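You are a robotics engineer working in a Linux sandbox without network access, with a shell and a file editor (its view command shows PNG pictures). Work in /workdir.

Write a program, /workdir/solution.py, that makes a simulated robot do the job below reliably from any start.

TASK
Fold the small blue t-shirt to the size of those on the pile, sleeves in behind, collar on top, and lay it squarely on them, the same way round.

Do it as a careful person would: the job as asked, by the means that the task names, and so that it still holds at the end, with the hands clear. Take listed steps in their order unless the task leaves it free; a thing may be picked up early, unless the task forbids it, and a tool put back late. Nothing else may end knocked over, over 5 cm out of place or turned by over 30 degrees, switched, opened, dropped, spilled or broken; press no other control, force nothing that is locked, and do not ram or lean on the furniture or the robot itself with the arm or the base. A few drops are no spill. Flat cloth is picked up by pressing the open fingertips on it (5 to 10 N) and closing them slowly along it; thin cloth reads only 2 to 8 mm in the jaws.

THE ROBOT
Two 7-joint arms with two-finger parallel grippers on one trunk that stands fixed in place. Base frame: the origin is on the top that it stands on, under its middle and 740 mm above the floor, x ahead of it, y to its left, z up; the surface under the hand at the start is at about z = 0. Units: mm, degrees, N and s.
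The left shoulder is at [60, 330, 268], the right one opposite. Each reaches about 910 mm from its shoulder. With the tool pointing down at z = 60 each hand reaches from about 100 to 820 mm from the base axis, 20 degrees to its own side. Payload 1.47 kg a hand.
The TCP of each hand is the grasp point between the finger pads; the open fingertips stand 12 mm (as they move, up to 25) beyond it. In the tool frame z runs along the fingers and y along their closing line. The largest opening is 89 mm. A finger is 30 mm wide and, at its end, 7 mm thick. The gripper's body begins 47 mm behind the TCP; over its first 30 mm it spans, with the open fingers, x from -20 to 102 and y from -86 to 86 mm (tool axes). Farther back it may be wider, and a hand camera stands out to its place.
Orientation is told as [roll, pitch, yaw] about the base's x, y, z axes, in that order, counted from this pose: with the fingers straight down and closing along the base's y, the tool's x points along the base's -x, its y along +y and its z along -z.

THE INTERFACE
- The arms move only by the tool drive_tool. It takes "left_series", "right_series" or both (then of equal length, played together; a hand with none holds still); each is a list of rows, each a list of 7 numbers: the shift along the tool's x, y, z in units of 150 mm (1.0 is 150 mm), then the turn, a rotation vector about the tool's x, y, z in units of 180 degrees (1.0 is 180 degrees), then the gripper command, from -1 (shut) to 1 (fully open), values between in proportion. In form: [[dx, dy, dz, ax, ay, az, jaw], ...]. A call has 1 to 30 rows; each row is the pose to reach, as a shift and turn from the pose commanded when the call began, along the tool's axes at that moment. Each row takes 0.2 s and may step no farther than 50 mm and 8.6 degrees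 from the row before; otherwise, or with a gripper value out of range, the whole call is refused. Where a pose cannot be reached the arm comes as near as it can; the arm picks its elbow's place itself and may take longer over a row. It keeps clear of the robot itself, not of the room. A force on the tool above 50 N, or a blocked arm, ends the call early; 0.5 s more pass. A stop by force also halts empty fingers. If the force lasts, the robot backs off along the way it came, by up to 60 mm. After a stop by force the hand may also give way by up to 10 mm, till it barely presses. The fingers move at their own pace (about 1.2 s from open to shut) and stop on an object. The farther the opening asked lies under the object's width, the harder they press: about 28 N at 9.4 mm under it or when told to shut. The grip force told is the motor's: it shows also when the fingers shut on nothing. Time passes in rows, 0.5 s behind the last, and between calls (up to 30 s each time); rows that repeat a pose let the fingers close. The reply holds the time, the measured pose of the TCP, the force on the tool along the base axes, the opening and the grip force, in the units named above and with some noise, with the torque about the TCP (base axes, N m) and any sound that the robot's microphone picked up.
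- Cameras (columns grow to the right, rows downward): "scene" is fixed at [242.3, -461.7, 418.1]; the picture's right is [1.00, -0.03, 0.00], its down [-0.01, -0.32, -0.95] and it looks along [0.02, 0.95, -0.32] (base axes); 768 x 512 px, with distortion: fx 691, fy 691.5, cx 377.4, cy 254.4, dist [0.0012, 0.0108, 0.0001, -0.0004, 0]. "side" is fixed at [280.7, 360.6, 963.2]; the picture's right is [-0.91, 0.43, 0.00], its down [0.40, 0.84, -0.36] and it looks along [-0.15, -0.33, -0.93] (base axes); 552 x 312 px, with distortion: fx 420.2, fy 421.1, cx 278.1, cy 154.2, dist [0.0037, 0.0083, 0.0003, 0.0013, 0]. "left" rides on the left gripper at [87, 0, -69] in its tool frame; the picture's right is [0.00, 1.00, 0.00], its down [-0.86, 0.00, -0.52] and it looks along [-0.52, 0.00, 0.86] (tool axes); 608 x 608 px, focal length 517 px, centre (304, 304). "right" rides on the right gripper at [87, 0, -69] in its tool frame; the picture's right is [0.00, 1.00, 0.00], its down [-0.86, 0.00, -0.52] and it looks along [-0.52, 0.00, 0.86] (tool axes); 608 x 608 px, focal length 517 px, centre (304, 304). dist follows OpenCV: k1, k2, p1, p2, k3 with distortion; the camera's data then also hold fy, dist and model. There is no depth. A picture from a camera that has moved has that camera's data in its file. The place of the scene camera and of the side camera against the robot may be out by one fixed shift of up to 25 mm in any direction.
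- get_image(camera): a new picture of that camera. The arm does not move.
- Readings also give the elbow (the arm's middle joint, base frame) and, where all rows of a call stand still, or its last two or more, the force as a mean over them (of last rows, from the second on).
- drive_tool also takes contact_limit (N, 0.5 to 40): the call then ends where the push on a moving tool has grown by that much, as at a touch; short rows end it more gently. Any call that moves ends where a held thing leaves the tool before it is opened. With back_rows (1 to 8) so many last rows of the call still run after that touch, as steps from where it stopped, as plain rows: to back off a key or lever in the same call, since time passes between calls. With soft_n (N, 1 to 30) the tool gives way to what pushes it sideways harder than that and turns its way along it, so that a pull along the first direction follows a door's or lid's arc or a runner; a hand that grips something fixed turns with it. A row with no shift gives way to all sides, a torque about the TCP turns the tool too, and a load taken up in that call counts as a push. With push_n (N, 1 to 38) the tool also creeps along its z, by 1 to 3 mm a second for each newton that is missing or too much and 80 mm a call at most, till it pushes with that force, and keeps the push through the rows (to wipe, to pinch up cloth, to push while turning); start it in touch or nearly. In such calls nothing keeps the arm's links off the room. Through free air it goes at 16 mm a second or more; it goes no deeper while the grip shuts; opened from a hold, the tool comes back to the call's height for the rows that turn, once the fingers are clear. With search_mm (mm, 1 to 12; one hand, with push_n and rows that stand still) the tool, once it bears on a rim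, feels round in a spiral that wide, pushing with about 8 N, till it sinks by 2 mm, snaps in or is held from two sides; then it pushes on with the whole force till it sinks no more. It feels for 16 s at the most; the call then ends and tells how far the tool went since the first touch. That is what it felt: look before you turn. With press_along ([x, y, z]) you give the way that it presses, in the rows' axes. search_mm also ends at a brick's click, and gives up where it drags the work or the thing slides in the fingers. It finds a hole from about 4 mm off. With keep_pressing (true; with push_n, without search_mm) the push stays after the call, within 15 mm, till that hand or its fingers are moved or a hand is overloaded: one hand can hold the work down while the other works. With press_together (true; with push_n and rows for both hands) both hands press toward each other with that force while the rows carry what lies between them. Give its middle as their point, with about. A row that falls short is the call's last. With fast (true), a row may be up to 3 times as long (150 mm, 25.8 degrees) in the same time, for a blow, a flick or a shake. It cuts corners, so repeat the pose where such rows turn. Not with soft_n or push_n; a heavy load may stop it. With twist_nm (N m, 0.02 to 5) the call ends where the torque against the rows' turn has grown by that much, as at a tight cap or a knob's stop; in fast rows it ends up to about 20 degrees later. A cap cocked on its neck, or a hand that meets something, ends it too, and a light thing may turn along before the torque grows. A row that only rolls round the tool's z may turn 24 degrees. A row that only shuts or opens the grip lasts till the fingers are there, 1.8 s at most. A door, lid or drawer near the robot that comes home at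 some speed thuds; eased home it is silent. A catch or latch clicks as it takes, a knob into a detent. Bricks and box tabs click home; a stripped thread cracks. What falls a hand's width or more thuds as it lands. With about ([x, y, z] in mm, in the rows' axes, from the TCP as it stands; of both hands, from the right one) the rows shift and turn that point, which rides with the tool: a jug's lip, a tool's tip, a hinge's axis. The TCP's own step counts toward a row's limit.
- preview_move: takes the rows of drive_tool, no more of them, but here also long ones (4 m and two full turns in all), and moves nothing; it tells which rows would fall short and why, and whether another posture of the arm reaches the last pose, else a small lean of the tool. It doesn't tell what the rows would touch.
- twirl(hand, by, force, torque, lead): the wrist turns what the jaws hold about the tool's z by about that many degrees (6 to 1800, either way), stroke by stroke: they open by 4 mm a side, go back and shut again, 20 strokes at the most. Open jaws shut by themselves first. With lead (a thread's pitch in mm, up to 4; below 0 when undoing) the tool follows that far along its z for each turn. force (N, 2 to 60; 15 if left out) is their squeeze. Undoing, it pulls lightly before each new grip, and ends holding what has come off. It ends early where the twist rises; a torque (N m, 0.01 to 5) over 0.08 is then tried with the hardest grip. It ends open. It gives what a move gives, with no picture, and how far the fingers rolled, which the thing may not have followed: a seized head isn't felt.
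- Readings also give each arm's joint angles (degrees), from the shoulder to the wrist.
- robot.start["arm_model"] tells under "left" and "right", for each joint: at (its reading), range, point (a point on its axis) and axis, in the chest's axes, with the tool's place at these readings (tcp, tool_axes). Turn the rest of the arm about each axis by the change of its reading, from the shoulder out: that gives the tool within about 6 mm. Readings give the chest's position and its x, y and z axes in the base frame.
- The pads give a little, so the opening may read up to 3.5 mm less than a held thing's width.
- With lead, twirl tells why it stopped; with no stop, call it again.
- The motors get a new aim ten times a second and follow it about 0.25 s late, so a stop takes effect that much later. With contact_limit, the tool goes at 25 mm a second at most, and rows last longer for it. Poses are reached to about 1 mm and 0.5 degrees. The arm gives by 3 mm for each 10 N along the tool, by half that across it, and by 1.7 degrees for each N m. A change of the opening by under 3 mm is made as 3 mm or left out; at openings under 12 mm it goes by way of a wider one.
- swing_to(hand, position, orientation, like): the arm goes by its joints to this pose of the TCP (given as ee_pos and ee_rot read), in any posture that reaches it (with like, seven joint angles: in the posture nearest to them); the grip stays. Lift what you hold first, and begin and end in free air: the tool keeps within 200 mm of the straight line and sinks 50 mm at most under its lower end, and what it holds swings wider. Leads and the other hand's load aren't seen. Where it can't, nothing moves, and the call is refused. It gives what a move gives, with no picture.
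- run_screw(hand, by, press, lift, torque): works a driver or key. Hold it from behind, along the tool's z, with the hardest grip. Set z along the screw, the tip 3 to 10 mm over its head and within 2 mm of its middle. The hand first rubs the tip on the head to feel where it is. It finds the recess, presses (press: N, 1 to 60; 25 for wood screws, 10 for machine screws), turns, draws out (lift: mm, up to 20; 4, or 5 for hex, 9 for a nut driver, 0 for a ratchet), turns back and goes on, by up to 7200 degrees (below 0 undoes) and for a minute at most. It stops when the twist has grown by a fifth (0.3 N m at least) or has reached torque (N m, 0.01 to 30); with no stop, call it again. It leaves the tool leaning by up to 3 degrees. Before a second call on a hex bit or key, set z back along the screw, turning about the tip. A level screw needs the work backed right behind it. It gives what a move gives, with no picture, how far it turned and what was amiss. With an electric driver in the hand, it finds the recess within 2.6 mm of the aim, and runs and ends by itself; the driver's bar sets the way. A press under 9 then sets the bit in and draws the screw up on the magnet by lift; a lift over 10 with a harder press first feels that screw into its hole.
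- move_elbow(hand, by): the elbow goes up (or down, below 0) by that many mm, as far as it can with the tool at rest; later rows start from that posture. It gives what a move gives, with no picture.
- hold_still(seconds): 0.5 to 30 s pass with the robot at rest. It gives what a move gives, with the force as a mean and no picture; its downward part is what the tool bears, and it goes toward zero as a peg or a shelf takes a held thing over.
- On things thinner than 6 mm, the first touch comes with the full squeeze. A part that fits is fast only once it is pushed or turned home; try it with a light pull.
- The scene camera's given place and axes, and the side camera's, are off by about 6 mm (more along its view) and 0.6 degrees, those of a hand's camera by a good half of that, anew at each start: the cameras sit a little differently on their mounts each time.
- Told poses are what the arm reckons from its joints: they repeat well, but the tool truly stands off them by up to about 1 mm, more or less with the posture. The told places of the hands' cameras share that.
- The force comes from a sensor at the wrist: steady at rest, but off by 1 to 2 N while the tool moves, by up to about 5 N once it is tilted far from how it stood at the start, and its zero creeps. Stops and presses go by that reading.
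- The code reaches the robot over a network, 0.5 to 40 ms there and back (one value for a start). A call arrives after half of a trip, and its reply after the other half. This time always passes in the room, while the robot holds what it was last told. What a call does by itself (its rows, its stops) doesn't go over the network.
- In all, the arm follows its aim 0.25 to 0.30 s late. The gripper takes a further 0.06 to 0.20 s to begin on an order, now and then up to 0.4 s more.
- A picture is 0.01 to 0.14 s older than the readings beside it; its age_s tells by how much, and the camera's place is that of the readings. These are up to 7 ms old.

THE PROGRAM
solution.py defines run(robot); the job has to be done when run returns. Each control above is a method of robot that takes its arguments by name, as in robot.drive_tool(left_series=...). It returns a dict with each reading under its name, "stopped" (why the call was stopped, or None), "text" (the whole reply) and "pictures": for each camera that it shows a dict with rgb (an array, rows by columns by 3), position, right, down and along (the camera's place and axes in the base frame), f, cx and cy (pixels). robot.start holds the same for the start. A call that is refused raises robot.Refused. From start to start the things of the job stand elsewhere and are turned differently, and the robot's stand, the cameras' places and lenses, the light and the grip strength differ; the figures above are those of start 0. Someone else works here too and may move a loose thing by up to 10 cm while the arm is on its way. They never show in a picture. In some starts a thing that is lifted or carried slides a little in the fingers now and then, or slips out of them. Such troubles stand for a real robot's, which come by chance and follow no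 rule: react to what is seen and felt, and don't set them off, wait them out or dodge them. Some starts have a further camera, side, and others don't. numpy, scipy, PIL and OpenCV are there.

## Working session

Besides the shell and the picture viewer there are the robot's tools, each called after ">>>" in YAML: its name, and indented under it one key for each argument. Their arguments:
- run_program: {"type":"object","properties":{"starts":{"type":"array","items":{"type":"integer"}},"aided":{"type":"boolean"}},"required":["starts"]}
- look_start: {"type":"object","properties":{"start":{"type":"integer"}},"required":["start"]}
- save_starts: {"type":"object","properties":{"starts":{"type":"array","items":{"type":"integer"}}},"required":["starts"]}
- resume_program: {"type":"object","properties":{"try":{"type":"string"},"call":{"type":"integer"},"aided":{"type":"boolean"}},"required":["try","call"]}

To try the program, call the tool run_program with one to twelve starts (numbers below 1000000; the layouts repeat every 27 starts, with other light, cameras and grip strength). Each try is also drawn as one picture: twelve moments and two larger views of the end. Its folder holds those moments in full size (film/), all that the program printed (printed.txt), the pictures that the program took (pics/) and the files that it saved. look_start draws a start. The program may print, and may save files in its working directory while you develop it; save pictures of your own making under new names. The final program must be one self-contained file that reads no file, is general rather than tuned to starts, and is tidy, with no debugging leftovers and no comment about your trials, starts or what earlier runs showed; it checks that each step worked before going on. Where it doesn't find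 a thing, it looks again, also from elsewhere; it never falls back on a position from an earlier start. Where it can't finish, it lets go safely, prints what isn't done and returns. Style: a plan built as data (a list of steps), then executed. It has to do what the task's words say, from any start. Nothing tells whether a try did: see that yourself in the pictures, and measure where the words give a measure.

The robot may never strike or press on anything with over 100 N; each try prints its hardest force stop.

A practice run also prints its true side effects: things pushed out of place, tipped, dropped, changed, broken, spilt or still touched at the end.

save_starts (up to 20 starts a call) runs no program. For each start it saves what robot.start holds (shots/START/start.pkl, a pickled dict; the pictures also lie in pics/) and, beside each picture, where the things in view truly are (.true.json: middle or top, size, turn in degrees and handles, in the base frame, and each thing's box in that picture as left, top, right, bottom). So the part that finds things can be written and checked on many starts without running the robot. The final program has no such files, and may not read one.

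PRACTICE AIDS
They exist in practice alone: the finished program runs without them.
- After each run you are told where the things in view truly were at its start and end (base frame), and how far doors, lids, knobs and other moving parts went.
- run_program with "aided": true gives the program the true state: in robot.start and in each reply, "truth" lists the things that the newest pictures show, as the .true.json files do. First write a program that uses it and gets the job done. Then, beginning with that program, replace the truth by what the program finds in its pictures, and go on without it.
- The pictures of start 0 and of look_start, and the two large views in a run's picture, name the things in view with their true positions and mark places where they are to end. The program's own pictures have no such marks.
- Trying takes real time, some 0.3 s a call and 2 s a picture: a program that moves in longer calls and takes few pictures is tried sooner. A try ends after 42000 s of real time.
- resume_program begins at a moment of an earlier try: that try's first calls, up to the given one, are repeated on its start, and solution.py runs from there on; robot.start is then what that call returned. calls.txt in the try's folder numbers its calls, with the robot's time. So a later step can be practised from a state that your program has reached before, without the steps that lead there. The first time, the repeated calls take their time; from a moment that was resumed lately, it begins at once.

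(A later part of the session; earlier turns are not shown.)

```bash
cd /workdir; diff old5/folds.py folds.py; diff old5/job.py job.py; cat sub.py; cat tmp/t5.py; cat fake.py
```

```text
14c14
< TAPER = 14.0
---
> TAPER = 16.0
76c76
<     taut = v + np.clip(LENGTH - corner[1] + VAR.get('taut', 0), 0, 20)
---
>     taut = v + np.clip(LENGTH - corner[1], 0, 20)
94,95c94,95
<     hem = (hem_path(frame, (u, LENGTH), 212) for u in (55, -55))
<     merits = [room.best_fit(*([path[0], path[2], path[5]] for path in hem))[0]]
---
>     hem = hem_path(frame, (0, LENGTH), 212)
>     merits = [room.best_fit([hem[0], hem[2], hem[5]])[0]]
99c99
<         merits.append(together if together > 3 else max(together, min(min(room.best_fit(path)[0] for path in paths) - 12, 3)))
---
>         merits.append(together if together > 0 else max(together, min(min(room.best_fit(path)[0] for path in paths) - 15, 0)))
116d115
<         self.half = self.width / 2 - 24
120,145c119,120
<     def corners(self, frame):
<         return frame.to_table([(u * self.width / 2, v * self.length) for u in (-1, 1) for v in (0, 0.5, 1)])
< 
<     def turn(self, room, angle):
<         """One hand draws the packet by the middle of its fold, round until its collar points about that way.
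< 
<         Returns the fingertip's path and the frame in which it ends."""
<         turns = []
<         full = (angle - self.frame.angle) % 360
<         pivot = (0, self.grip - 140)
<         for turn, pull in product((full, full - 25, full - 335, full - 360), (0, 60, 120, 180)):
<             drawn = self.frame.shifted((0, pull + 5))
<             frames = [self.frame, self.frame.shifted((0, 5)), *(drawn.turned_about(pivot, a) for a in np.linspace(0, turn, 9))]
<             path = [pose(f.to_table((0, self.grip)), 12 * (i > 0), f.angle + 90) for i, f in enumerate(frames)]
<             path[0][4:6] = VAR.get('tilt', 0) * toward(self.frame.angle)
<             path += frames[-1].path([(0, self.grip, 12), (0, self.grip + 30, 10)], 90)[1:]
<             frames.append(frames[-1].shifted((0, 30)))
<             lying = min(sample(room.free, self.corners(f)).min() for f in frames[2:])
<             taking = [frames[-1].path([(u, self.grip, 0), (u, 150, 150)], 90, brush=0) for u in (self.half, -self.half)]
<             parts = [room.best_fit(path)[0], min(lying + 15, AMPLE), room.best_fit(*taking)[0]]
<             merit = min(parts) + 0.3 * np.mean(parts) - 0.01 * (pull + abs(turn)) - 0.1 * abs(wrap(frames[-1].angle - angle))
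<             turns.append((merit, path, frames[-1]))
<         return max(turns, key=lambda entry: entry[0])[1:]
< 
<     def transfer(self, pile, start, u, swing):
<         """The path that hangs the packet by its fold, at u, and trails it over the pile, from start at the collar's edge on."""
---
>     def transfer(self, pile, start, swing):
>         """The path that hangs the packet by its fold, swings it round and trails it over the pile, from start at the collar's edge on."""
147,152c122,124
<         end = (pile.length + self.length) / 2 - FOLD_BITE
<         course = [(self.grip, 0), (0.8 * hang, 0.7 * hang), (0.7 * hang, z + hang + 65)]
<         take = self.frame.path([(-u, v, height) for v, height in course], 90, brush=0)
<         take[0][4:6] = VAR.get('tilt', 0) * toward(self.frame.angle)
<         course = [(start, z + hang + 62), (start + 12, z + hang - 10), (0.5 * hang, z + 0.62 * hang), (end, z + 20)]
<         give = pile.frame.path([(u, v, height) for v, height in course], 90)
---
>         end = (pile.length + self.length) / 2 - 10
>         take = self.frame.path([(0, self.grip, 0), (0, 0.8 * hang, 0.7 * hang), (0, 0.7 * hang, z + hang + 70)], 90, brush=0)
>         give = pile.frame.path([(0, start, z + hang + 68), (0, start + 12, z + hang), (0, 0.55 * hang, z + 0.65 * hang), (0, end, z + 20)], 90)
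157,159c129
<         if VAR.get('onehand'):
<             return [{hand: self.transfer(pile, start, 0, s)} for hand in HANDS for s in (swing, swing - 360 * np.sign(swing))]
<         return [{hand: self.transfer(pile, start, SIDE[hand] * self.half, swing) for hand in HANDS}]
---
>         return [{hand: self.transfer(pile, start, s)} for hand in HANDS for s in (swing, swing - 360 * np.sign(swing))]
226c226
<         """Fits the frame to the sides that still lie open, or else to the chest."""
---
>         """Fits the frame to the sides that still lie open, or else to those that are folded in at the chest."""
229,230c229,232
<         sides = {side: HALF_WIDTH for side in (1, -1) if np.median(profile.side(side, v)) > HALF_WIDTH - 16}
<         self.frame = settled(self.patch, self.frame, sides) if sides else settled_by_chest(self.patch, self.frame)
---
>         lying = {side: HALF_WIDTH for side in (1, -1) if np.median(profile.side(side, v)) > HALF_WIDTH - 16}
>         folded = {side: None for side in (1, -1) if profile.side(side, 130) < HALF_WIDTH - 25}
>         if lying or folded:
>             self.frame = settled(self.patch, self.frame, lying or folded, (230, 400) if lying else (60, 230))
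393c395
<         if min(cuff[0] for cuff in cuffs.values()) > CUFF[0] - (16, 36, 60)[attempt]:
---
>         if min(cuff[0] for cuff in cuffs.values()) > CUFF[0] - (16, 55, 60)[attempt]:
405c407
<         profile, crease = self.find_edges(), self.pile.width / 2 + 1
---
>         profile, crease = self.find_edges(), self.pile.width / 2 + (5 if side > 0 else 0) + VAR.get('wide', 0)
409,411c411,412
<         paths = [sleeve_path(self.frame, side, crease, cuff)] * bool(cuff[0] > crease + 40)
<         paths += [corner_path(self.frame, side, crease, corner)] * bool(corner[0] > crease + 15)
<         if not paths:
---
>         sleeve_out, corner_out = cuff[0] > crease + 40, corner[0] > crease + 15
>         if not sleeve_out and not corner_out:
416c417,421
<         way = None if VAR.get('single') and len(paths) == 2 else self.choose(self.room.ways(shared(*paths)), TIGHT)
---
>         sleeves = [sleeve_path(self.frame, side, crease - (0 if corner_out else 14), cuff - (inset, 0)) for inset in (0, 28)]
>         corners = [corner_path(self.frame, side, crease, corner - (0, inset)) for inset in (0, 25)]
>         choices = [(pair, TIGHT) for pair in product(sleeves, corners) if sleeve_out and corner_out and not VAR.get('single')]
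>         choices += [([path], least) for least in (TIGHT, TOO_TIGHT) for path in (corners if corner_out else sleeves)]
>         way = next(filter(None, (self.choose(self.room.ways(shared(*paths)), least) for paths, least in choices)), None)
418c423
<         self.put_down(self.pinch(way or self.choose(self.room.ways(shared(paths[0])))), 30)
---
>         self.put_down(self.pinch(way), 30)
422c427
<         """Both hands take the hem up to the shoulders, or one takes its middle where there is no room for two."""
---
>         """Takes the hem by its middle, where its corners meet, up to the shoulders."""
427c432
<         across = [side * (profile.side(side, profile.bottom(0) - 30) - 22) for side in (1, -1)]
---
>         across = [side * (profile.side(side, profile.bottom(0) - 30) - 18) for side in (1, -1)]
429c434,435
<         length = self.pile.length + VAR.get('long', -6)
---
>         length = self.pile.length - 6
>         self.report()
431c437
<         way = self.choose(self.room.ways(shared(*corners))) or self.choose(self.room.ways(shared(middle)))
---
>         way = VAR.get('twohem') and self.choose(self.room.ways(shared(*corners)), 5) or self.choose(self.room.ways(shared(middle), MORE_LEANS))
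436,448d441
<     def turn_round(self, attempt):
<         """Turns the packet on the table so that, laid over, it has its collar where those on the pile have theirs."""
<         self.find_packet()
<         angle = self.pile.frame.angle + 180
<         if abs(wrap(self.frame.angle - angle)) < 50 or VAR.get('onehand'):
<             return True
<         path, expected = self.packet.turn(self.room, angle)
<         print('TURN', expected.origin, expected.angle)
<         paths = self.pinch(self.choose(self.room.ways(shared(path))), jaws=FOLD_JAWS, thickness=14, force=8)
<         self.frame = expected
<         self.put_down(paths, 36)
<         return False
< 
450c443
<         """Both hands lift the packet by the corners of its fold and lay it over onto the pile."""
---
>         """Lifts the packet by the middle of its fold and lays it over onto the pile."""
460c453
<             self.on_pile = last == 3 and not any(self.holding([hand]) for hand in paths)
---
>             self.on_pile = last == 3 and not self.holding(paths)
495d487
<     ("turn the folded shirt round", Job.turn_round, (), 4),
def sub(f,a,b,n=1):
    s=open(f).read(); assert s.count(a)>=1,(f,a); assert n==0 or s.count(a)==n,(f,a,s.count(a)); open(f,'w').write(s.replace(a,b))
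def cut(f,a,b,new):
    s=open(f).read(); i=s.index(a); j=s.index(b,i); open(f,'w').write(s[:i]+new+s[j:])
"""Offline dry run with a drawn shirt that follows the steps."""
import os,sys,time; sys.path.insert(0,'/workdir')
exec(open('/workdir/tmp/p1.py').read().split("if __name__")[0])
os.chdir('/workdir/tmp')
from fake import Fake
exec(open('/workdir/solution.py').read())
J={}
_init=Job.__init__
def init(self,r): _init(self,r); J['j']=self; J['stage']=0
Job.__init__=init
_pd=Job.put_down
def pd(self,*a):
    f=sys._getframe(1); n=f.f_code.co_name; _pd(self,*a); k=J['stage']
    if n=='lay_out': J['lay']=f.f_locals['lay']; J['stage']=min(k+1,2)
    if n=='fold_side': J['stage']=3 if f.f_locals['side']>0 else 4
    if n in('fold_hem','turn_round'): J['stage']=5; J['packet']=self.frame
    if n=='stack': J['stage']=7
Job.put_down=pd
src=pickle.load(open('/workdir/runs/007_start24/v_003_run_left.pkl','rb')); sv=View(src,8); heap=outline(min(patches(sv.cloth,9000),key=lambda p:norm(GRID[p].mean(0)-[325,50])))-[325,50]
s1=pickle.load(open('/workdir/runs/007_start24/v_015_look_left.pkl','rb')); laid=Frame((260+417,113),0).from_table(outline(patches(View(s1,5).cloth,9000)[0]))
def draw(st):
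    room,pf,T=truth_room(st); w=WALL.get(st,782); yb=YB[st]; c=np.array(T['own_corners'])[:,:2]; ang=heading(np.array(T['neck'][:2])-T['centre'][:2])-80.5
    def pics(s,P,h):
        im=np.full((608,608,3),(190,165,115),np.uint8)
        def poly(pts,z,col): cv2.fillPoly(im,[np.clip(project(P,np.c_[pts,np.full(len(pts),z)]),-3000,3000).astype(np.int32)],col)
        poly(rect((w-306,yb),250,200,0),30,(120,90,40)); poly(rect((w,0),20,3000,0),0,(20,20,20)); poly(rect((w-61,yb+10),100,160,0),0,(250,250,250))
        B=(55,70,110); k=J["stage"]; f=J["lay"].frame if k else None; f=J['packet'] if k==5 else f
        circ=np.array([0,143])+32*toward(np.arange(0,360,20))
        for z in(0,30,62): poly(pf.to_table([(94,0),(94,229),(-94,229),(-94,0)]),z,B)
        poly(pf.to_table(circ),62,(220,220,215))
        if k==0: poly(turned(heap,ang)+T['centre'][:2],8,B)
        elif k==1: poly(f.to_table(laid),4,B)
        elif k<6:
            S=resample(SHAPE,4)
            if k>=3: S[:,0]=np.minimum(S[:,0],90-12*S[:,1]/445)
            if k>=4: S[:,0]=np.maximum(S[:,0],-90+12*S[:,1]/445)
            if k>=5: S[:,1]=np.minimum(S[:,1],215)
            poly(f.to_table(S),4,B)
        return im
    return pics
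for st in map(int,sys.argv[1:]):
    F=Fake(st,draw(st)); t=time.time(); _LOG=open(f'log{st}.txt','w'); VAR.clear(); VARIANTS.clear(); VAR.update(eval(os.environ.get("V","{}"))); run(F); _LOG.flush()
    L=open(f'log{st}.txt').read().split('\n'); builtins.print(st,f"cpu {time.time()-t:.0f} sim {F.st['time_s']:.0f}",' '.join(l.split()[0][:1]+':'+(l.split()[-1][:5] if l[:3]=='LAY' else l[8:] if l[:4]=='SETB' else l.split()[1]) for l in L if l[:4] in('LAY ','FIT ','SETB','NOWA','CRAS','FINA')),[l for l in L if l[:4]=='SITE'])
"""Kinematic stand-in for the robot: checks rows and reach offline; pictures come from a callback."""
import pickle, json, glob, numpy as np, cv2
from scipy.spatial.transform import Rotation as Rot
R0=np.diag([-1.,1,-1])
class Fake:
    class Refused(Exception): pass
    def __init__(s, start, pics=None):
        s.start=pickle.load(open(f'/workdir/shots/{start}/start.pkl','rb'))
        s.start['truth']=json.load(open(f'/workdir/shots/{start}/pics/000_scene.true.json'))['things']
        s.st={k:v for k,v in s.start.items() if k not in('pictures','arm_model')}; s.st['text']=''; s.pics=pics
        s.p={h:np.array(s.st[h+'_ee_pos']) for h in('left','right')}; s.R={h:Rot.from_euler('xyz',s.st[h+'_ee_rot'],degrees=True).as_matrix()@R0 for h in s.p}
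        s.trace=[]
    def drive_tool(s,left_series=None,right_series=None,**k):
        f=3 if k.get('fast') else 1
        if left_series and right_series: assert len(left_series)==len(right_series)
        n=len(left_series or right_series); assert 1<=n<=30
        if k.get('contact_limit'): left_series=left_series[:3]; right_series=right_series[:3]; n=len(left_series)
        s.st['stopped']='touch' if k.get('contact_limit') else None
        tr=[{h:(s.p[h],s.R[h]) for h in s.p} for _ in range(n)]
        for h,rows in(('left',left_series),('right',right_series)):
            if not rows: continue
            a=np.array(rows); prev=np.zeros(7)
            for i,r in enumerate(a):
                assert np.linalg.norm(r[:3]-prev[:3])*150<=50*f, 'step'
                assert np.degrees((Rot.from_rotvec(prev[3:6]*np.pi).inv()*Rot.from_rotvec(r[3:6]*np.pi)).magnitude())<=8.6*f,'turn'
                assert -1<=r[6]<=1; prev=r
                tr[i][h]=(s.p[h]+s.R[h]@r[:3]*150,s.R[h]@Rot.from_rotvec(r[3:6]*np.pi).as_matrix())
            s.p[h],s.R[h]=tr[-1][h]
            if k.get('push_n') and s.p[h][2]<60: s.p[h]=np.r_[s.p[h][:2],26.]
            s.st[h+'_ee_pos']=s.p[h].round(1).tolist(); s.st[h+'_ee_rot']=Rot.from_matrix(s.R[h]@R0).as_euler('xyz',degrees=True).tolist()
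            s.st[h+'_opening']=max(3.,(a[-1,6]+1)*44.5); m=1 if h=='left' else -1; s.sp=getattr(s,'sp',{}); b=np.degrees(np.arctan2(s.p[h][1]-330*m,s.p[h][0]-60)); q=s.sp.get(h,None)
            if q is None: q=np.degrees(np.arctan2(s.start[h+'_ee_pos'][1]-330*m,s.start[h+'_ee_pos'][0]-60))+m*s.start[h+'_joint angles'][6]
            for t in tr: y=np.degrees(np.arctan2(t[h][1][1,1],t[h][1][0,1]))+90; q+=(y-q+180)%360-180
            s.sp[h]=q; s.st[h+'_joint angles']=[0]*6+[m*(q-b)]
        s.trace+=tr; s.st['time_s']+=0.5+0.2*n
        return dict(s.st)
    def preview_move(s,**k): return {'text':'ok'}
    def swing_to(s,**k): return dict(s.st)
    def hold_still(s,seconds): return dict(s.st)
    def camera(s,h):
        R=s.R[h]; return dict(position=s.p[h]+R@[87,0,-69],right=R[:,1],down=R@[-.8564,0,-.5164],along=R@[-.5164,0,.8564],f=516.9,cx=304.,cy=304.)
    def get_image(s,camera):
        if camera in s.p: P=s.camera(camera); P['rgb']=s.pics(s,P,camera)
        else: P=s.start['pictures'][camera]
        return dict(s.st,pictures={camera:P})
```

```bash
cd /workdir; cat stg.py tmp/last.py tmp/hang.py fin.py sm.py tmp/tr.py; ls runs/017_start8 runs/017_start8/film | head -80
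```

```text
"""stg.py RUN first last scale starts...: the shirt after each step in its own metric crop (rows = starts)"""
import sys,glob,pickle
exec(open('/workdir/base.py').read())
def crop(P,c,half,s,z=6,ang=0):
    v,u=np.indices((int(2*half[0]*s),int(2*half[1]*s)))
    xy=c+turned(np.dstack([half[0]-v/s,half[1]-u/s]),ang)
    im=cv2.remap(P['rgb'],project(P,np.dstack([xy,u*0+z])).astype(np.float32),None,cv2.INTER_CUBIC)
    im=(255*np.clip(im/255.*1.3,0,1)**0.85).astype(np.uint8)
    for t in P.get('truth') or []:
        if t['name'].startswith('small'):
            for p,l in zip(t['own_corners']+[t['neck']],'hHsSN'):
                d=turned(np.array(p[:2])-c,-ang); q=(int((half[1]-d[1])*s),int((half[0]-d[0])*s)); cv2.circle(im,q,2,(255,255,0),-1); cv2.putText(im,l,(q[0]+3,q[1]),0,0.4,(255,255,0),1)
    return im
def centre(P):
    b,br=blueness(P['rgb'],1); m=((b>0.1)&~FINGERS&(br>25)).astype(np.uint8); l,n=ndimage.label(cv2.morphologyEx(m,cv2.MORPH_OPEN,disc(3)))
    i=min(range(1,n+1),key=lambda i:norm(np.array(ndimage.center_of_mass(l==i))-304)+(1e3 if (l==i).sum()<4000 else 0)); pts=on_plane(P,np.argwhere(l==i)[:,::-1],5); return (pts.min(0)+pts.max(0))/2
if __name__=='__main__':
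    run,a,b,s=sys.argv[1],int(sys.argv[2]),int(sys.argv[3]),float(sys.argv[4]); rows=[]
    for st in sys.argv[5:]:
        fs=sorted(glob.glob(f'/workdir/runs/{run}_start{st}/v_*find_shirt*'))[a:b]; ims=[]
        for f in fs:
            P=pickle.load(open(f,'rb')); im=crop(P,centre(P),(255,255),s); cv2.putText(im,f"{st} #{f.split('/')[-1][2:5]}",(4,14),0,0.5,(255,0,0),1); ims.append(im)
        ims+=[np.zeros((int(510*s),int(510*s),3),np.uint8)]*(b-a-len(ims)); rows.append(np.hstack(ims))
    cv2.imwrite('/workdir/tmp/s.png',np.vstack(rows)[...,::-1])
"""last.py RUN n scale starts: the last n shirt pictures of each start"""
import sys; sys.path.insert(0,'/workdir')
from stg import *
run,n,s=sys.argv[1],int(sys.argv[2]),float(sys.argv[3]); ims=[]
for st in sys.argv[4:]:
    fs=sorted(glob.glob(f'/workdir/runs/{run}_start{st}/v_*find_shirt*'))[-n:]
    for f in fs:
        P=pickle.load(open(f,'rb')); im=crop(P,centre(P),(255,255),s); cv2.putText(im,f"{st} #{f.split('/')[-1][2:5]}",(4,14),0,0.5,(255,0,0),1); ims.append(im)
k=int(2000/(510*s))//n*n
while len(ims)%k: ims.append(ims[0]*0)
cv2.imwrite('/workdir/tmp/s.png',np.vstack([np.hstack(ims[i:i+k]) for i in range(0,len(ims),k)])[...,::-1])
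import sys,glob,pickle
exec(open('/workdir/base.py').read())
ims=[]
for a in sys.argv[1:]:
    run,st=a.split(':')
    for f in sorted(glob.glob(f'/workdir/runs/{run}_start{st}/v_*stack_scene*')):
        P=pickle.load(open(f,'rb')); S=P['state']
        h=[np.array(S[x+'_ee_pos']) for x in HANDS if S[x+'_opening']<12]
        c=np.mean(h,0)-[0,0,130]; uv=project(P,c); d=(c-P['position'])@P['along']; r=P['f']*190/d
        M=np.array([[200/r,0,200-uv[0]*200/r],[0,200/r,200-uv[1]*200/r]])
        im=cv2.warpAffine(P['rgb'],M,(400,400),flags=cv2.INTER_CUBIC); im=(255*np.clip(im/255.*1.3,0,1)**0.8).astype(np.uint8)
        cv2.putText(im,a,(4,16),0,0.6,(255,0,0),2); ims.append(im)
while len(ims)%4: ims.append(ims[0]*0)
cv2.imwrite('/workdir/tmp/s.png',np.vstack([np.hstack(ims[i:i+4]) for i in range(0,len(ims),4)])[...,::-1])
"""fin.py RUN starts: the pile before and after, in the pile's frame"""
import sys,glob,pickle
from stg import *
run=sys.argv[1]; rows=[]
for st in sys.argv[2:]:
    d=f'/workdir/runs/{run}_start{st}/'
    f=sorted(glob.glob(d+'v_*check_pile_[lr]*'))
    if not f: continue
    P0=pickle.load(open(sorted(glob.glob(d+'v_*find_pile*'))[-1],'rb'))
    T=[t for t in P0['truth'] or [] if t['name'].startswith('folded')]
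    l=[x for x in open(d+'log.txt') if x.startswith('PILE')][0]; m=re.findall(r'-?[\d.]+',l); c=np.array([float(m[0]),float(m[1])]); ang=float(m[2])
    P=pickle.load(open(f[-1],'rb')); s=1.3
    im=crop(P,c,(165,150),s,80,ang)
    H,W=im.shape[:2]
    for a,b,col in((229/2,189/2,(255,0,0)),(229/2+25,189/2+25,(255,128,0))): cv2.rectangle(im,(int(W/2-b*s),int(H/2-a*s)),(int(W/2+b*s),int(H/2+a*s)),col,1)
    cv2.putText(im,st,(4,16),0,0.6,(255,0,0),2); rows.append(im)
while len(rows)%4: rows.append(rows[0]*0)
cv2.imwrite('/workdir/tmp/s.png',np.vstack([np.hstack(rows[i:i+4]) for i in range(0,len(rows),4)])[...,::-1])
"""sm.py RUN starts: one-line digest of each log"""
import sys,re
for s in sys.argv[2:]:
    out=[]
    for l in open(f'/workdir/runs/{sys.argv[1]}_start{s}/log.txt'):
        l=l.strip()
        if re.match(r'#.* pinch n=(5|13) ',l): out.append('('+' '.join(re.findall(r'\] o([\d.-]+)',l))+')')
        elif l[:4]=='STEP': out.append('|')
        elif l[:5]=='STATE': out.append('s'+l.split()[2]+l.split()[3][0]+' m'+l.split('misfit ')[1].replace(' sleeves ','/'))
        elif l[:4]=='FIT ': out.append('F'+l.split()[1]+('' if l.split()[2]=='0.0' else '!'+l.split()[2]))
        elif l[:4] in('HEM ','SHOU'): out.append(l[0]+l.split()[1]+('up' if l.split()[2]=='True' else ''))
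        elif l[:4]=='TIPS': out.append('T')
        elif l[:4]=='LAY ': out.append('L'+l.split()[2])
        elif l[:4] in('MISS','NOWA'): out.append(l.replace(' ',':'))
        elif l[:4]=='PACK' and 'P'+l[6:] not in out: out.append('P'+l[6:])
        elif l[:4]=='FINA': out.append(l.split(' pile')[0])
        elif l[:4] in('NOTE','STOP') and 'changed by as much' not in l: out.append('!!'+re.sub(r'out of reach, approached as far as the arm can: row \d+','',l)[5:120])
        elif l[:7]=='SETBACK' or l[:5]=='CRASH': out.append('<<'+l.split(': ')[-1][-70:]+'>>')
    print(s,' '.join(out))
"""tr.py RUN starts: transfer in the pile's frame"""
import sys,re
exec(open('/workdir/base.py').read())
np.set_printoptions(precision=0,suppress=True,linewidth=200)
for st in sys.argv[2:]:
    L=open(f'/workdir/runs/{sys.argv[1]}_start{st}/log.txt').read().split('\n')
    m=[float(x) for x in re.findall(r'-?[\d.]+',[x for x in L if x.startswith('PILE')][0])]; c=np.array(m[:2]); a=m[2]
    f=lambda p: np.r_[(np.array(p[:2])-c)@toward(a+90),-(np.array(p[:2])-c)@toward(a),p[2]].round().astype(int)
    i=max(i for i,l in enumerate(L) if l.startswith('STEP lay')); print('==',st,'angle',round(a))
    for l in L[i:]:
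        if l.startswith(('PACKET','FINAL','    NOTE')): print(l[:150])
        if re.match(r'#.* (pinch n=5|stack|put_down)',l) and 'pic' not in l:
            hs=re.findall(r'([lr]):\[(\S+) (\S+) (\S+)\] \[([^\]]*)\] F(\[[^\]]*\]) o(\S+)',l); print(l.split(']')[1].split(' l:')[0],*[f"{h[0]}{f(list(map(float,h[1:4])))} r[{h[4]}] o{h[6]}" for h in hs]); show=1
        elif l.startswith('      T'):
            if globals().get('show'): print('        ',*[n+str(f(list(map(float,p.split())))) for n,p in zip('hHsSN',re.findall(r'\[([^\]]*)\]',l)[:5])])
            show=0
runs/017_start8:
calls.txt
film
film.png
log.txt
pics
printed.txt
solution.py
v_002_survey_left.pkl
v_003_survey_right.pkl
v_005_survey_left.pkl
v_007_find_pile_right.pkl
v_009_find_pile_right.pkl
v_011_find_shirt_left.pkl
v_022_find_shirt_left.pkl
v_033_find_shirt_left.pkl
v_043_find_shirt_left.pkl
v_054_find_shirt_left.pkl
v_064_find_shirt_left.pkl
v_066_find_shirt_right.pkl
v_074_find_shirt_left.pkl
v_082_find_shirt_left.pkl
v_090_find_shirt_left.pkl
v_092_find_shirt_left.pkl
v_094_find_pile_right.pkl
v_101_stack_scene.pkl
v_107_check_pile_right.pkl
v_108_check_pile_scene.pkl

runs/017_start8/film:
00_0s.png
01_24s.png
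02_35s.png
03_53s.png
04_77s.png
05_100s.png
06_111s.png
07_133s.png
08_158s.png
09_189s.png
10_211s.png
11_223s.png
```

```bash
cd /workdir; ls runs | grep -E '^01[5-7]' | tr '\n' ' '; echo; python3 sm.py 016 $(ls runs | grep ^016 | sed 's/.*start//'); echo; python3 sm.py 017 $(ls runs | grep ^017 | sed 's/.*start//'); rm -f tmp/s.png; python3 fin.py 017 $(ls runs | grep ^017 | sed 's/.*start//'); cp tmp/s.png tmp/s17.png; python3 fin.py 016 $(ls runs | grep ^016 | sed 's/.*start//'); cp tmp/s.png tmp/s16.png; cat runs/017_start8/printed.txt | head -30
```

```text
015_start0 015_start10 015_start11 015_start12 015_start15 015_start18 015_start21 015_start22 015_start24 015_start3 015_start5 015_start9 016_start0 016_start10 016_start11 016_start12 016_start15 016_start18 016_start21 016_start22 016_start24 016_start3 016_start5 016_start9 017_start0 017_start11 017_start15 017_start19 017_start2 017_start20 017_start25 017_start3 017_start5 017_start6 017_start8 017_start9 
0 | | | s0.3u m43.38/-52.0 T F4 (6.5 8.1) L272 s0.46u m18.16/8.0 H0 F4 (3.5 3.2) L268 s0.68d m0.4/52.0 | F25 (4.9 2.7) | F22 (3.5 3.2) | F-10 (2.7 1.6) F25 (3.5) | F-5 (0.0 0.0) MISS:the:fingers:catch:no:cloth F0 (0.0 0.0) MISS:the:fingers:catch:no:cloth F-3 (1.6 0.0) !!stopped in row 5 (left hand): the arm was blocked (hand on the other arm); the commanded pose is now the measured o <<d (hand on the other arm); the commanded pose is now the measured one.>>
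10 | | | s0.31u m41.01/-56.0 T F11 (4.0 5.3) L273 s0.41u m18.16/-14.0 H0 F11 (2.8 3.7) L279 s0.65d m0.76/34.0 | F25 (3.7 3.1) | F25 (4.0 2.5) | F25 (3.7 3.1) | F22 (2.8 2.8) !!stopped in row 1 (right hand): the arm was blocked (arm near the robot's body); the commanded pose is now the measu <<rm near the robot's body); the commanded pose is now the measured one.>>
11 | | | s0.29u m43.25/-50.0 T F8 (3.9 7.3) L273 s0.4u m6.72/22.0 H0 F8 (3.1 3.9) L259 s0.6d m0.46/-2.0 S0 F11 (3.1 4.5) L264 s0.71d m1.16/28.0 H0 F8 (3.6 2.5) L283 s0.76d m0.58/56.0 | F-1 (2.5 2.5) | NOWAY:-261:inf F20 (2.5) F25 (3.9) | F4 (3.1 2.5) | F12 (3.1 2.0) P 192.0 224.0 0.93 0.5 | | F22 (4.8) <<the shirt's print does not show on the pile.>>
12 | | | s0.25u m43.18/-62.0 T F12 (4.5 6.9) L271 s0.48u m18.16/-2.0 H0 F12 (3.3 3.6) L256 s0.61d m0.43/56.0 | F25 (2.7 3.3) | F25 (3.3 2.4) | F25 (2.4 3.6) | F22 (2.4 2.4) P 180.0 213.0 0.92 1.2 | F25 (3.9) P 178.0 227.0 0.92 3.0 | F-1 (3.3 4.5) !!stopped in row 7 (left hand): the arm was blocked (arm near the other arm); the commanded pose is now the measured  !!left hand  (row 6: the arm would meet the other arm; short by 6.0 mm and 0.0 degrees) << (arm near the other arm); the commanded pose is now the measured one.>> !!left hand  (row 1: the arm would meet the other arm; short by 5.0 mm and 0.0 degrees)
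15 | | | s0.31u m43.21/-50.0 T F-9 (3.8 7.0) L267 s0.5u m7.84/2.0 H0 F14 (3.5 3.5) L276 s0.7d m0.51/66.0 | F11 (1.9 3.8) | F-3!12.0 F-6!12.0 F-6!12.0 F-9!12.0 !!right hand  (row 1: the arm would meet the other arm; short by 19.0 mm and 0.0 degrees) (0.0 0.0) MISS:the:fingers:catch:no:cloth !!stopped in row 1 (left hand): the arm was blocked (arm near the other arm); the commanded pose is now the measured  F-3!76.0 F-6!76.0 F-6!76.0 F-9!76.0 NOWAY:-3:76.0 F5 (1.9) F22!107.0 F12!11.0 F5 (3.8) | F-5 (2.9 2.9) | F-16!35.0 F-24!77.0 NOWAY:-16:35.0 NOWAY:-24:inf <<the arms have no room for the next move.>>
18 | | | s0.24u m43.21/-64.0 T F12 (5.1 4.3) L282 s0.35u m18.16/-50.0 H0 F12 (4.3 3.5) L301 s0.6d m1.34/62.0 H0 F12 (3.1 3.9) L268 s0.65d m0.6/22.0 | F25 (2.7 4.3) F25 (3.9 4.7) | F25 (3.5 3.1) | F25 (3.5 4.7) | F22 (3.5 2.7) P 164.0 215.0 0.95 3.6 | | F20 (5.5) FINAL [ -6.8 -23.7] 16.8
21 | | | s0.25u m43.23/-64.0 T F12 (4.4 6.0) L263 s0.43u m18.16/-4.0 H0 F12 (2.8 4.0) L260 s0.65d m0.52/28.0 | F14 (4.8 4.0) F25 (4.0 3.2) | F25 (4.0) F25 (2.4) | F22 (3.2) F25 (2.4) | F21 (2.0 2.8) P 184.0 212.0 0.92 8.4 | F25 (3.2) P 184.0 217.0 0.92 5.5 | F-7!8.0 F-15!8.0 !!right hand  (row 6: the arm is stretched; short by 6.0 mm and 1.0 degrees) (0.0 6.8) MISS:the:fingers:catch:no:cloth !!right hand  (row 2: the arm is stretched; short by 30.0 mm and 0.0 degrees) P 186.0 221.0 0.91 1.9 NOWAY:-25:inf <<the arms have no room for the next move.>>
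22 | | | s0.29u m43.15/-62.0 T F12 (4.4 6.8) L268 s0.43u m18.16/-18.0 H0 F12 (3.1 3.7) L273 s0.68d m0.44/60.0 | F25 (2.7 3.7) | F25 (3.1 2.7) | F22 (2.4 3.1) | F15 (2.4 2.4) P 176.0 213.0 0.96 8.6 | F25 (3.7) P 174.0 219.0 0.94 15.3 | F13 (4.8 5.4) FINAL [ -5.7 -11. ] 34.8
24 | | | s0.29u m45.53/-52.0 T F11 (4.4 6.4) L278 s0.44u m18.16/6.0 H0 F11 (2.8 3.6) L263 s0.78d m0.48/44.0 | F25 (3.2 3.2) | F25 (4.0 2.4) | F25 (3.6 3.2) | F12 (2.0 2.4) P 170.0 221.0 0.93 4.4 | | F22 (6.0) FINAL [ 13.3 -30.8] 26.3
3 | | | s0.3u m41.39/-58.0 T F11 (3.9 7.2) L269 s0.45u m18.16/-12.0 H0 F11 (3.6 3.6) L271 s0.57d m0.68/54.0 | F25 (2.1 3.6) | F25 (2.4) F25 (5.1) | F25 (6.0) F25 (4.8) | F16 (3.3 1.5) P 186.0 225.0 0.94 4.0 | | F22 (3.9) FINAL [ 10.  -28.3] 31.4
5 | | | s0.27u m43.31/-52.0 T F4 (4.0 5.5) L268 s0.39u m18.16/-18.0 H0 F4 (2.5 2.5) L251 s0.44d m0.88/18.0 | F25 (2.9 2.1) F25 (5.1 2.9) | NOWAY:-160:inf F25 (6.1) F25 (4.0) | F11 (3.6 2.9) | F10 (2.5 2.5) P 192.0 217.0 0.91 4.0 | F25 (3.6) P 188.0 231.0 0.91 2.9 | F16 (0.0 4.4) MISS:the:fingers:catch:no:cloth !!stopped in row 1 (left hand): the held thing left the tool; the commanded pose is now the measured one P 192.0 231.0 0.9 3.5 F15 (2.5 5.5) FINAL [  5.9 -17.9] 34.0
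9 | | | s0.29u m43.4/-52.0 T F8 (4.0 6.8) L270 s0.39u m18.16/-2.0 H0 F8 (2.4 3.6) L267 s0.65d m0.42/54.0 S0 F14 (3.2 2.4) L279 s0.62d m1.16/66.0 H0 NOWAY:-29:inf H0 NOWAY:-28:inf S0 F14 (3.2 2.4) L272 s0.63d m1.24/70.0 H0 NOWAY:-26:inf H0 NOWAY:-26:inf S0 F14 (2.8 2.4) L278 s0.64d m1.48/82.0 T F8 (3.6 3.6) L289 <<it does not work out.>>

0 | | | s0.3u m45.54/-56.0 T F-1 (4.3 7.3) L265 s0.45u m18.16/-16.0 H0 F8 (2.7 3.5) L271 s0.65d m0.48/38.0 | F25 (3.5 3.2) | F2!57.0 NOWAY:2:57.0 F10 (4.1 3.5) | F22 (2.7 2.4) !!stopped in row 6 (left hand): the arm was blocked (arm near the other arm); the commanded pose is now the measured  << (arm near the other arm); the commanded pose is now the measured one.>> !!stopped in row 2 (left hand): the arm was blocked (arm near the other arm); the commanded pose is now the measured 
11 | | | s0.3u m43.24/-52.0 T F8 (3.9 6.7) L270 s0.4u m18.16/-18.0 H0 F8 (3.6 4.5) L247 s0.66d m0.88/40.0 | F22 (2.0 3.6) | NOWAY:-251:inf NOWAY:-250:inf NOWAY:-223:inf NOWAY:-223:inf F18 (2.0) F25 (2.8) | F-2 (3.6 4.5) | F25 (2.0) P 180.0 252.0 1.04 51.1 <<the folded shirt is out of shape.>>
15 | | | s0.32u m43.19/-54.0 T F-9 (4.5 6.7) L272 s0.36u m18.16/-22.0 H0 F15 (2.9 3.2) L284 !!stopped in row 8 (left hand): the arm was blocked (arm near the other arm); the commanded pose is now the measured  << (arm near the other arm); the commanded pose is now the measured one.>>
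19 | | | s0.31u m41.4/-56.0 T F11 (3.8 6.7) L267 s0.36u m18.16/-4.0 H0 F11 (3.5 3.5) L248 s0.48d m1.47/-26.0 S0 F25 (3.5 3.2) L294 s0.65d m1.24/20.0 H0 F-10 (1.9 2.9) L283 s0.76d m0.59/24.0 | F25 (2.9 3.2) | F24 (3.2 2.9) | F25 (3.8 3.2) | F23 (1.6) P 176.0 236.0 0.95 6.6 | F6!84.0 F6 (3.8) <<the shirt's print does not show on the pile.>>
2 | | | s0.3u m43.36/-52.0 T F12 (4.8 5.1) L283 s0.4u m9.2/-18.0 H0 F12 (2.6 2.9) L268 s0.55d m0.7/54.0 | F25 (3.2 2.6) | F22 (3.2 2.9) | F25 (2.9 2.9) | NOWAY:-26:inf F22 (1.6) P 202.0 241.0 0.92 21.8 | F25 (4.8) <<the shirt's print does not show on the pile.>>
20 | | | s0.27u m41.08/-58.0 T F12 (4.8 6.4) L262 s0.38u m18.16/12.0 H0 F12 (2.8 2.8) L265 s0.68d m0.76/44.0 | F25 (3.6 4.1) | F22 (4.1 2.8) | F20 (3.6 2.8) | F25 (2.4) P 176.0 235.0 0.98 27.3 <<the folded shirt is out of shape.>>
25 | | | s0.26u m43.19/-64.0 T F12 (4.0 6.0) L268 s0.41u m18.16/-28.0 H0 F12 (2.8 3.6) L269 s0.71d m0.38/66.0 | F25 (3.6 4.8) | F22 (2.8 2.8) | F23 (2.8 4.4) | F25 (3.6) P 172.0 213.0 0.93 8.2 | F25 (4.8) FINAL [ 1.1 -2.9] 14.2
3 | | | s0.31u m41.38/-58.0 T F12 (3.9 6.9) L267 s0.47u m10.0/0.0 H0 F12 (3.6 3.6) L248 s0.68d m0.49/34.0 | F25 (2.4 3.3) | F18 (2.4) F25 (2.4) | F25 (2.4) F24 (2.7) F21 (3.3) F25 (4.5) | F25 (2.4) P 176.0 276.0 0.92 35.7 <<the folded shirt is out of shape.>>
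5 | | | s0.27u m43.28/-52.0 T F6 (4.0 6.8) L269 s0.44u m18.16/-6.0 H0 F6 (2.9 4.0) L264 s0.68d m0.59/72.0 | | NOWAY:-158:inf NOWAY:-158:inf NOWAY:-157:inf NOWAY:-158:inf F18 (2.5) F25 (3.2) | F8 (2.5 3.6) F22 (3.6) | F11!6.0 F2 (2.1) P 186.0 213.0 0.91 5.8 | F25 (4.0) <<the shirt's print does not show on the pile.>>
6 | | | s0.27u m45.59/-52.0 T F11 (4.0 6.1) L269 s0.53u m18.16/10.0 H0 F11 (2.9 2.9) L280 s0.66d m0.48/56.0 | F25 (2.9 5.5) | F25 (3.2 2.5) | F25 (4.0 3.2) | F25 (2.5) P 200.0 248.0 0.93 27.7 <<the folded shirt is out of shape.>>
8 | | | s0.29u m45.55/-54.0 T F11 (4.3 5.9) L260 s0.41u m18.16/-10.0 H0 F11 (3.5 3.5) L258 s0.55d m1.24/34.0 S0 F25 (3.5 4.1) L284 s0.58d m1.8/44.0 H0 F4 (3.2 1.9) L281 s0.62d m1.0/26.0 S0 F25 (3.2 2.7) L288 s0.71d m0.84/88.0 | | F20 (2.7 3.2) | F24 (3.2 3.2) | NOWAY:-4:inf F25 (3.2) P 178.0 211.0 0.95 15.8 | F25 (4.3) FINAL [-6.2  2.5] 14.4
9 | | | s0.29u m43.24/-52.0 T F9 (4.4 6.8) L270 s0.41u m10.16/-8.0 H0 F9 (2.8 3.6) L240 s0.5d m0.87/36.0 | F19 (2.8 3.6) | F15 (3.2 3.2) | F24 (3.6 2.4) | F-2 (2.0) P 198.0 241.0 0.96 27.9 <<the folded shirt is out of shape.>>
```

View /workdir/tmp/s17.png

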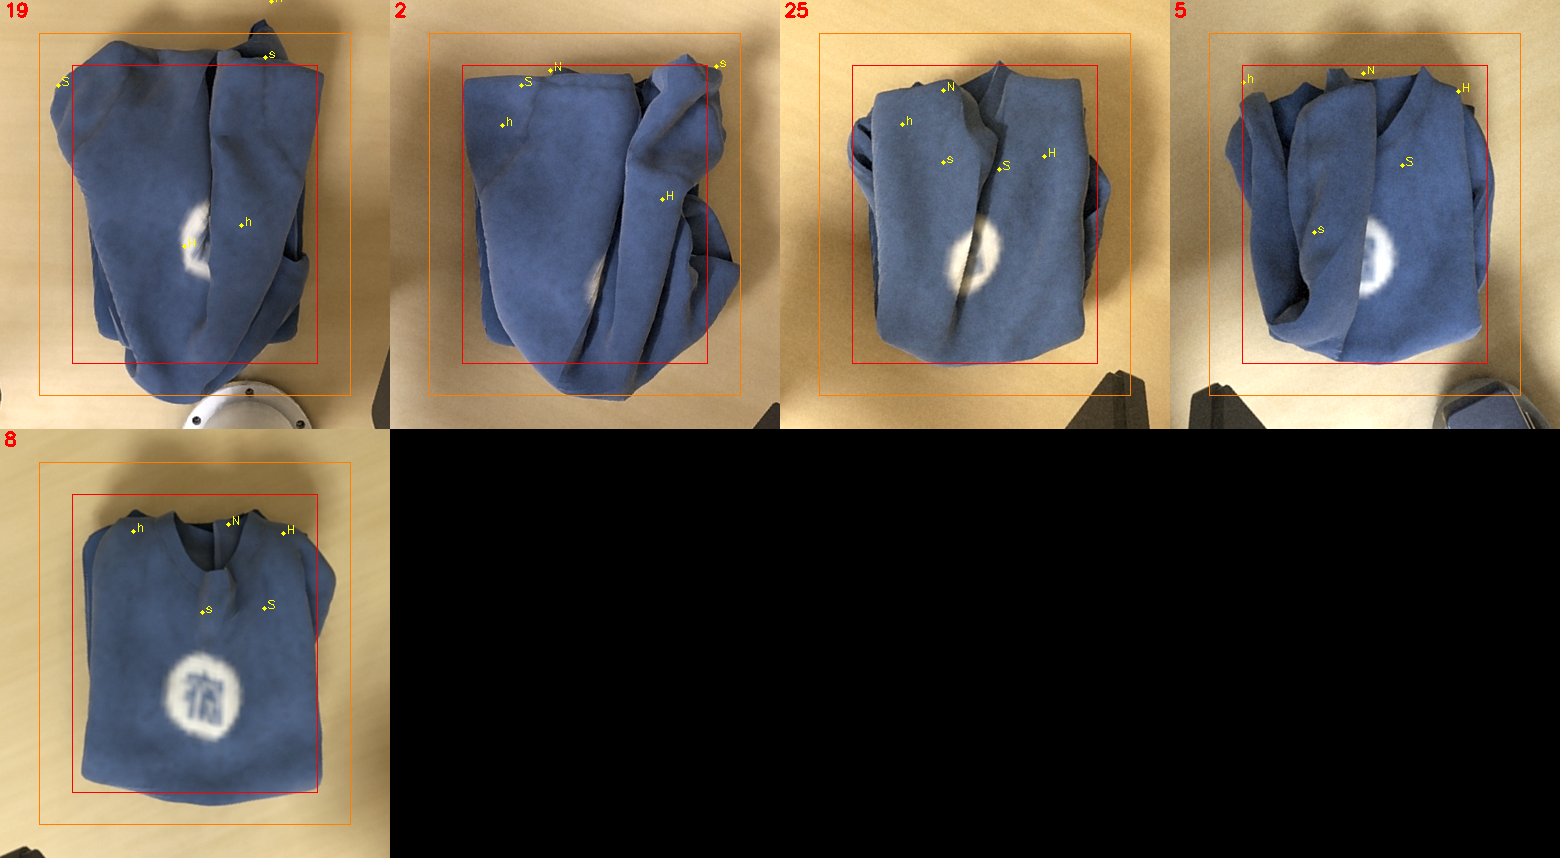

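View /workdir/tmp/s16.png

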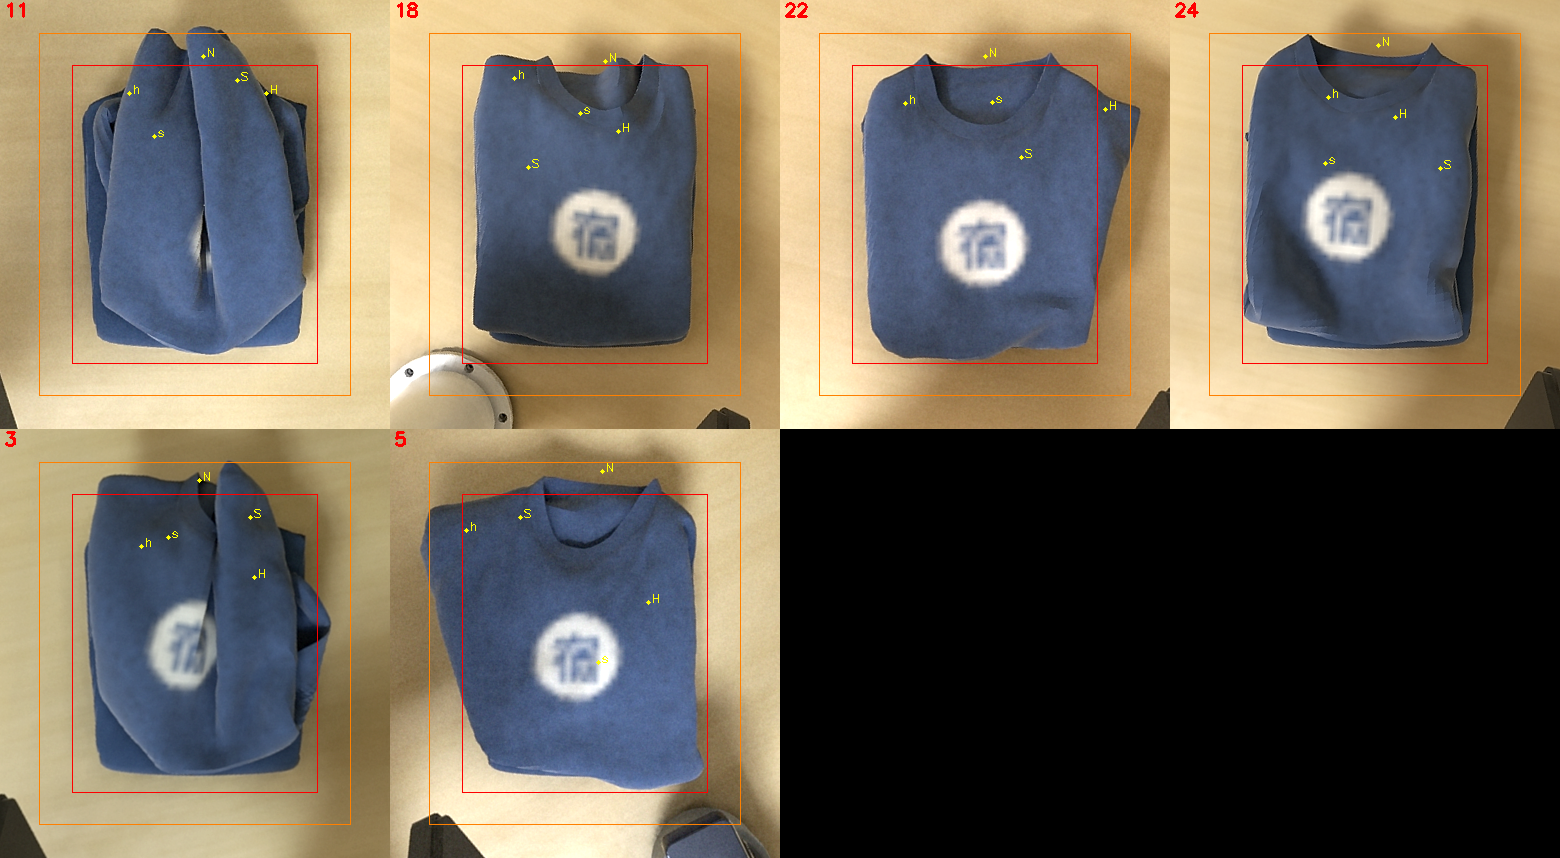

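```bash
cd /workdir; for r in 001 002 003 004 005 006 007 008 009 010 011 012 014 015; do d=$(ls -d runs/${r}_* | head -1); echo "== $r $(ls -d runs/${r}_* | wc -l) $d"; grep -A1 -E "def (stack|transfer|fold_hem|fold_up|turn_round|lay_on|flip|fold_over|carry_over|onto)[a-z_]*\(" $d/solution.py | grep -v '^--' | cut -c1-190; done; head -c 600 e5.py; echo; head -c 600 e6.py; echo; head -c 600 e7.py
```

```text
== 001 0 
== 002 0 
== 003 1 runs/003_start24
== 004 1 runs/004_start24
== 005 3 runs/005_start12
== 006 12 runs/006_start12
== 007 12 runs/007_start12
== 008 1 runs/008_start24
== 009 12 runs/009_start27
== 010 12 runs/010_start0
    def fold_hem(self):
        profile = Profile(self.patch, self.frame)
    def stack(self):
        profile, frame = Profile(self.patch, self.frame), self.frame
== 011 12 runs/011_start0
    def fold_hem(self):
        profile = Profile(self.patch, self.frame)
    def stack(self):
        profile, frame = Profile(self.patch, self.frame), self.frame
== 012 12 runs/012_start0
    def fold_hem(self):
        profile = Profile(self.patch, self.frame)
    def stack(self):
        """Both hands lift the packet by the corners of its fold and lay it over onto the pile."""
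== 014 12 runs/014_start0
    def transfer(self, room, pile):
        """Paths that hang the packet by the corners of its fold and trail it over the pile, from the collar's edge on."""
    def fold_hem(self):
        profile = Profile(self.patch, self.frame)
    def turn_round(self):
        """Turns the packet on the table so that, laid over, it has its collar where those on the pile have theirs."""
    def stack(self):
        """Both hands lift the packet by the corners of its fold and lay it over onto the pile."""
== 015 12 runs/015_start0
    def transfer(self, pile, start):
        """Paths that hang the packet by the corners of its fold and trail it over the pile, from start at the collar's edge on."""
    def fold_hem(self, attempt):
        """Both hands take the hem up to the shoulders, or one takes its middle where there is no room for two."""
    def turn_round(self, attempt):
        """Turns the packet on the table so that, laid over, it has its collar where those on the pile have theirs."""
    def stack(self, attempt):
        """Both hands lift the packet by the corners of its fold and lay it over onto the pile."""
def run(robot):
    A = Arms(robot); h_, H_, s_, S_, N_ = shirt(A)
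    a, b = (H_, h_) if H_[1] > h_[1] else (h_, H_)
    u = unit(a - b); v = turned(u, 90); v = v if v @ (N_ - a) > 0 else -v
    G = {'left': pose(a - 20 * u + 12 * v, 30, heading(u)), 'right': pose(b + 20 * u + 12 * v, 30, heading(u) - 180)}
    pinch(A, G)
    L = np.linalg.norm(a - b) - 40; L = 278; Y = 60; x0 = 660; x1 = 230
    P = lambda h, x, z: reachable(h, pose((x, Y + SIDE[h] * L / 2), z, 90 * SIDE[h]))
    A.go({h: [P(h, 480, 250), P(h, 500, 500)] for h in HANDS})
    A.picture('scene')
    A.go({h: [P(h, x0, 490), P
def run(robot):
    A = Arms(robot); T = robot.start['truth']
    c = np.array(T[0]['centre']); pile = np.array([t for t in T if t['name'].startswith('folded')][0]['centre'])
    wide = {'left': eye([370, 300, 680], 0, 0), 'right': eye([370, -280, 680], 0, 0)}
    A.go({h: [changed(A.at[h], xy=wide[h][:2] + [40, 0], z=420, spin=A.at[h][3] * 0.6), wide[h]] for h in HANDS}, turn=20, step=90, fast=True)
    A.picture('left'); A.picture('right')
    A.go({'right': eye([pile[0], pile[1], 480], 0, 0)}, turn=20, step=90, fast=True); A.picture('right')
    park = {h: pose((330, 330 * SIDE[h]), 400, 0,


def run(robot):
    a = Arms(robot)
    P = {hand: pose((310, 330 * SIDE[hand]), 480, 0, opening=OPEN) for hand in HANDS}
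    def show(t):
        print(t, a.reply['time_s'], *[np.round(a.reply[h + k]).astype(int).tolist() for h in HANDS for k in ('_joint angles', '_elbow')], a.reply['stopped'])
    def series(paths):
        out = {}
        for hand, poses in paths.items():
            origin, frame = a.at[hand][:3], axes_of(a.at[hand])
            out[hand + "_series"] = [[*map(float, (p[:3] - origin) @ frame / 150), *map(float, Rotation.from_matrix(frame.T @ axes_of(p)).as_rotvec() / np.ls: cannot access 'runs/001_*': No such file or directory
ls: cannot access 'runs/001_*': No such file or directory
grep: /solution.py: No such file or directory
ls: cannot access 'runs/002_*': No such file or directory
ls: cannot access 'runs/002_*': No such file or directory
grep: /solution.py: No such file or directory
grep: runs/003_start24/solution.py: No such file or directory
```

```bash
cd /workdir; rm -f tmp/s.png; python3 tmp/hang.py 016:18 016:24 016:11 016:3 016:22 016:5 017:8 017:25 017:5 017:19 017:2 016:12
```

```text
(no output)
```

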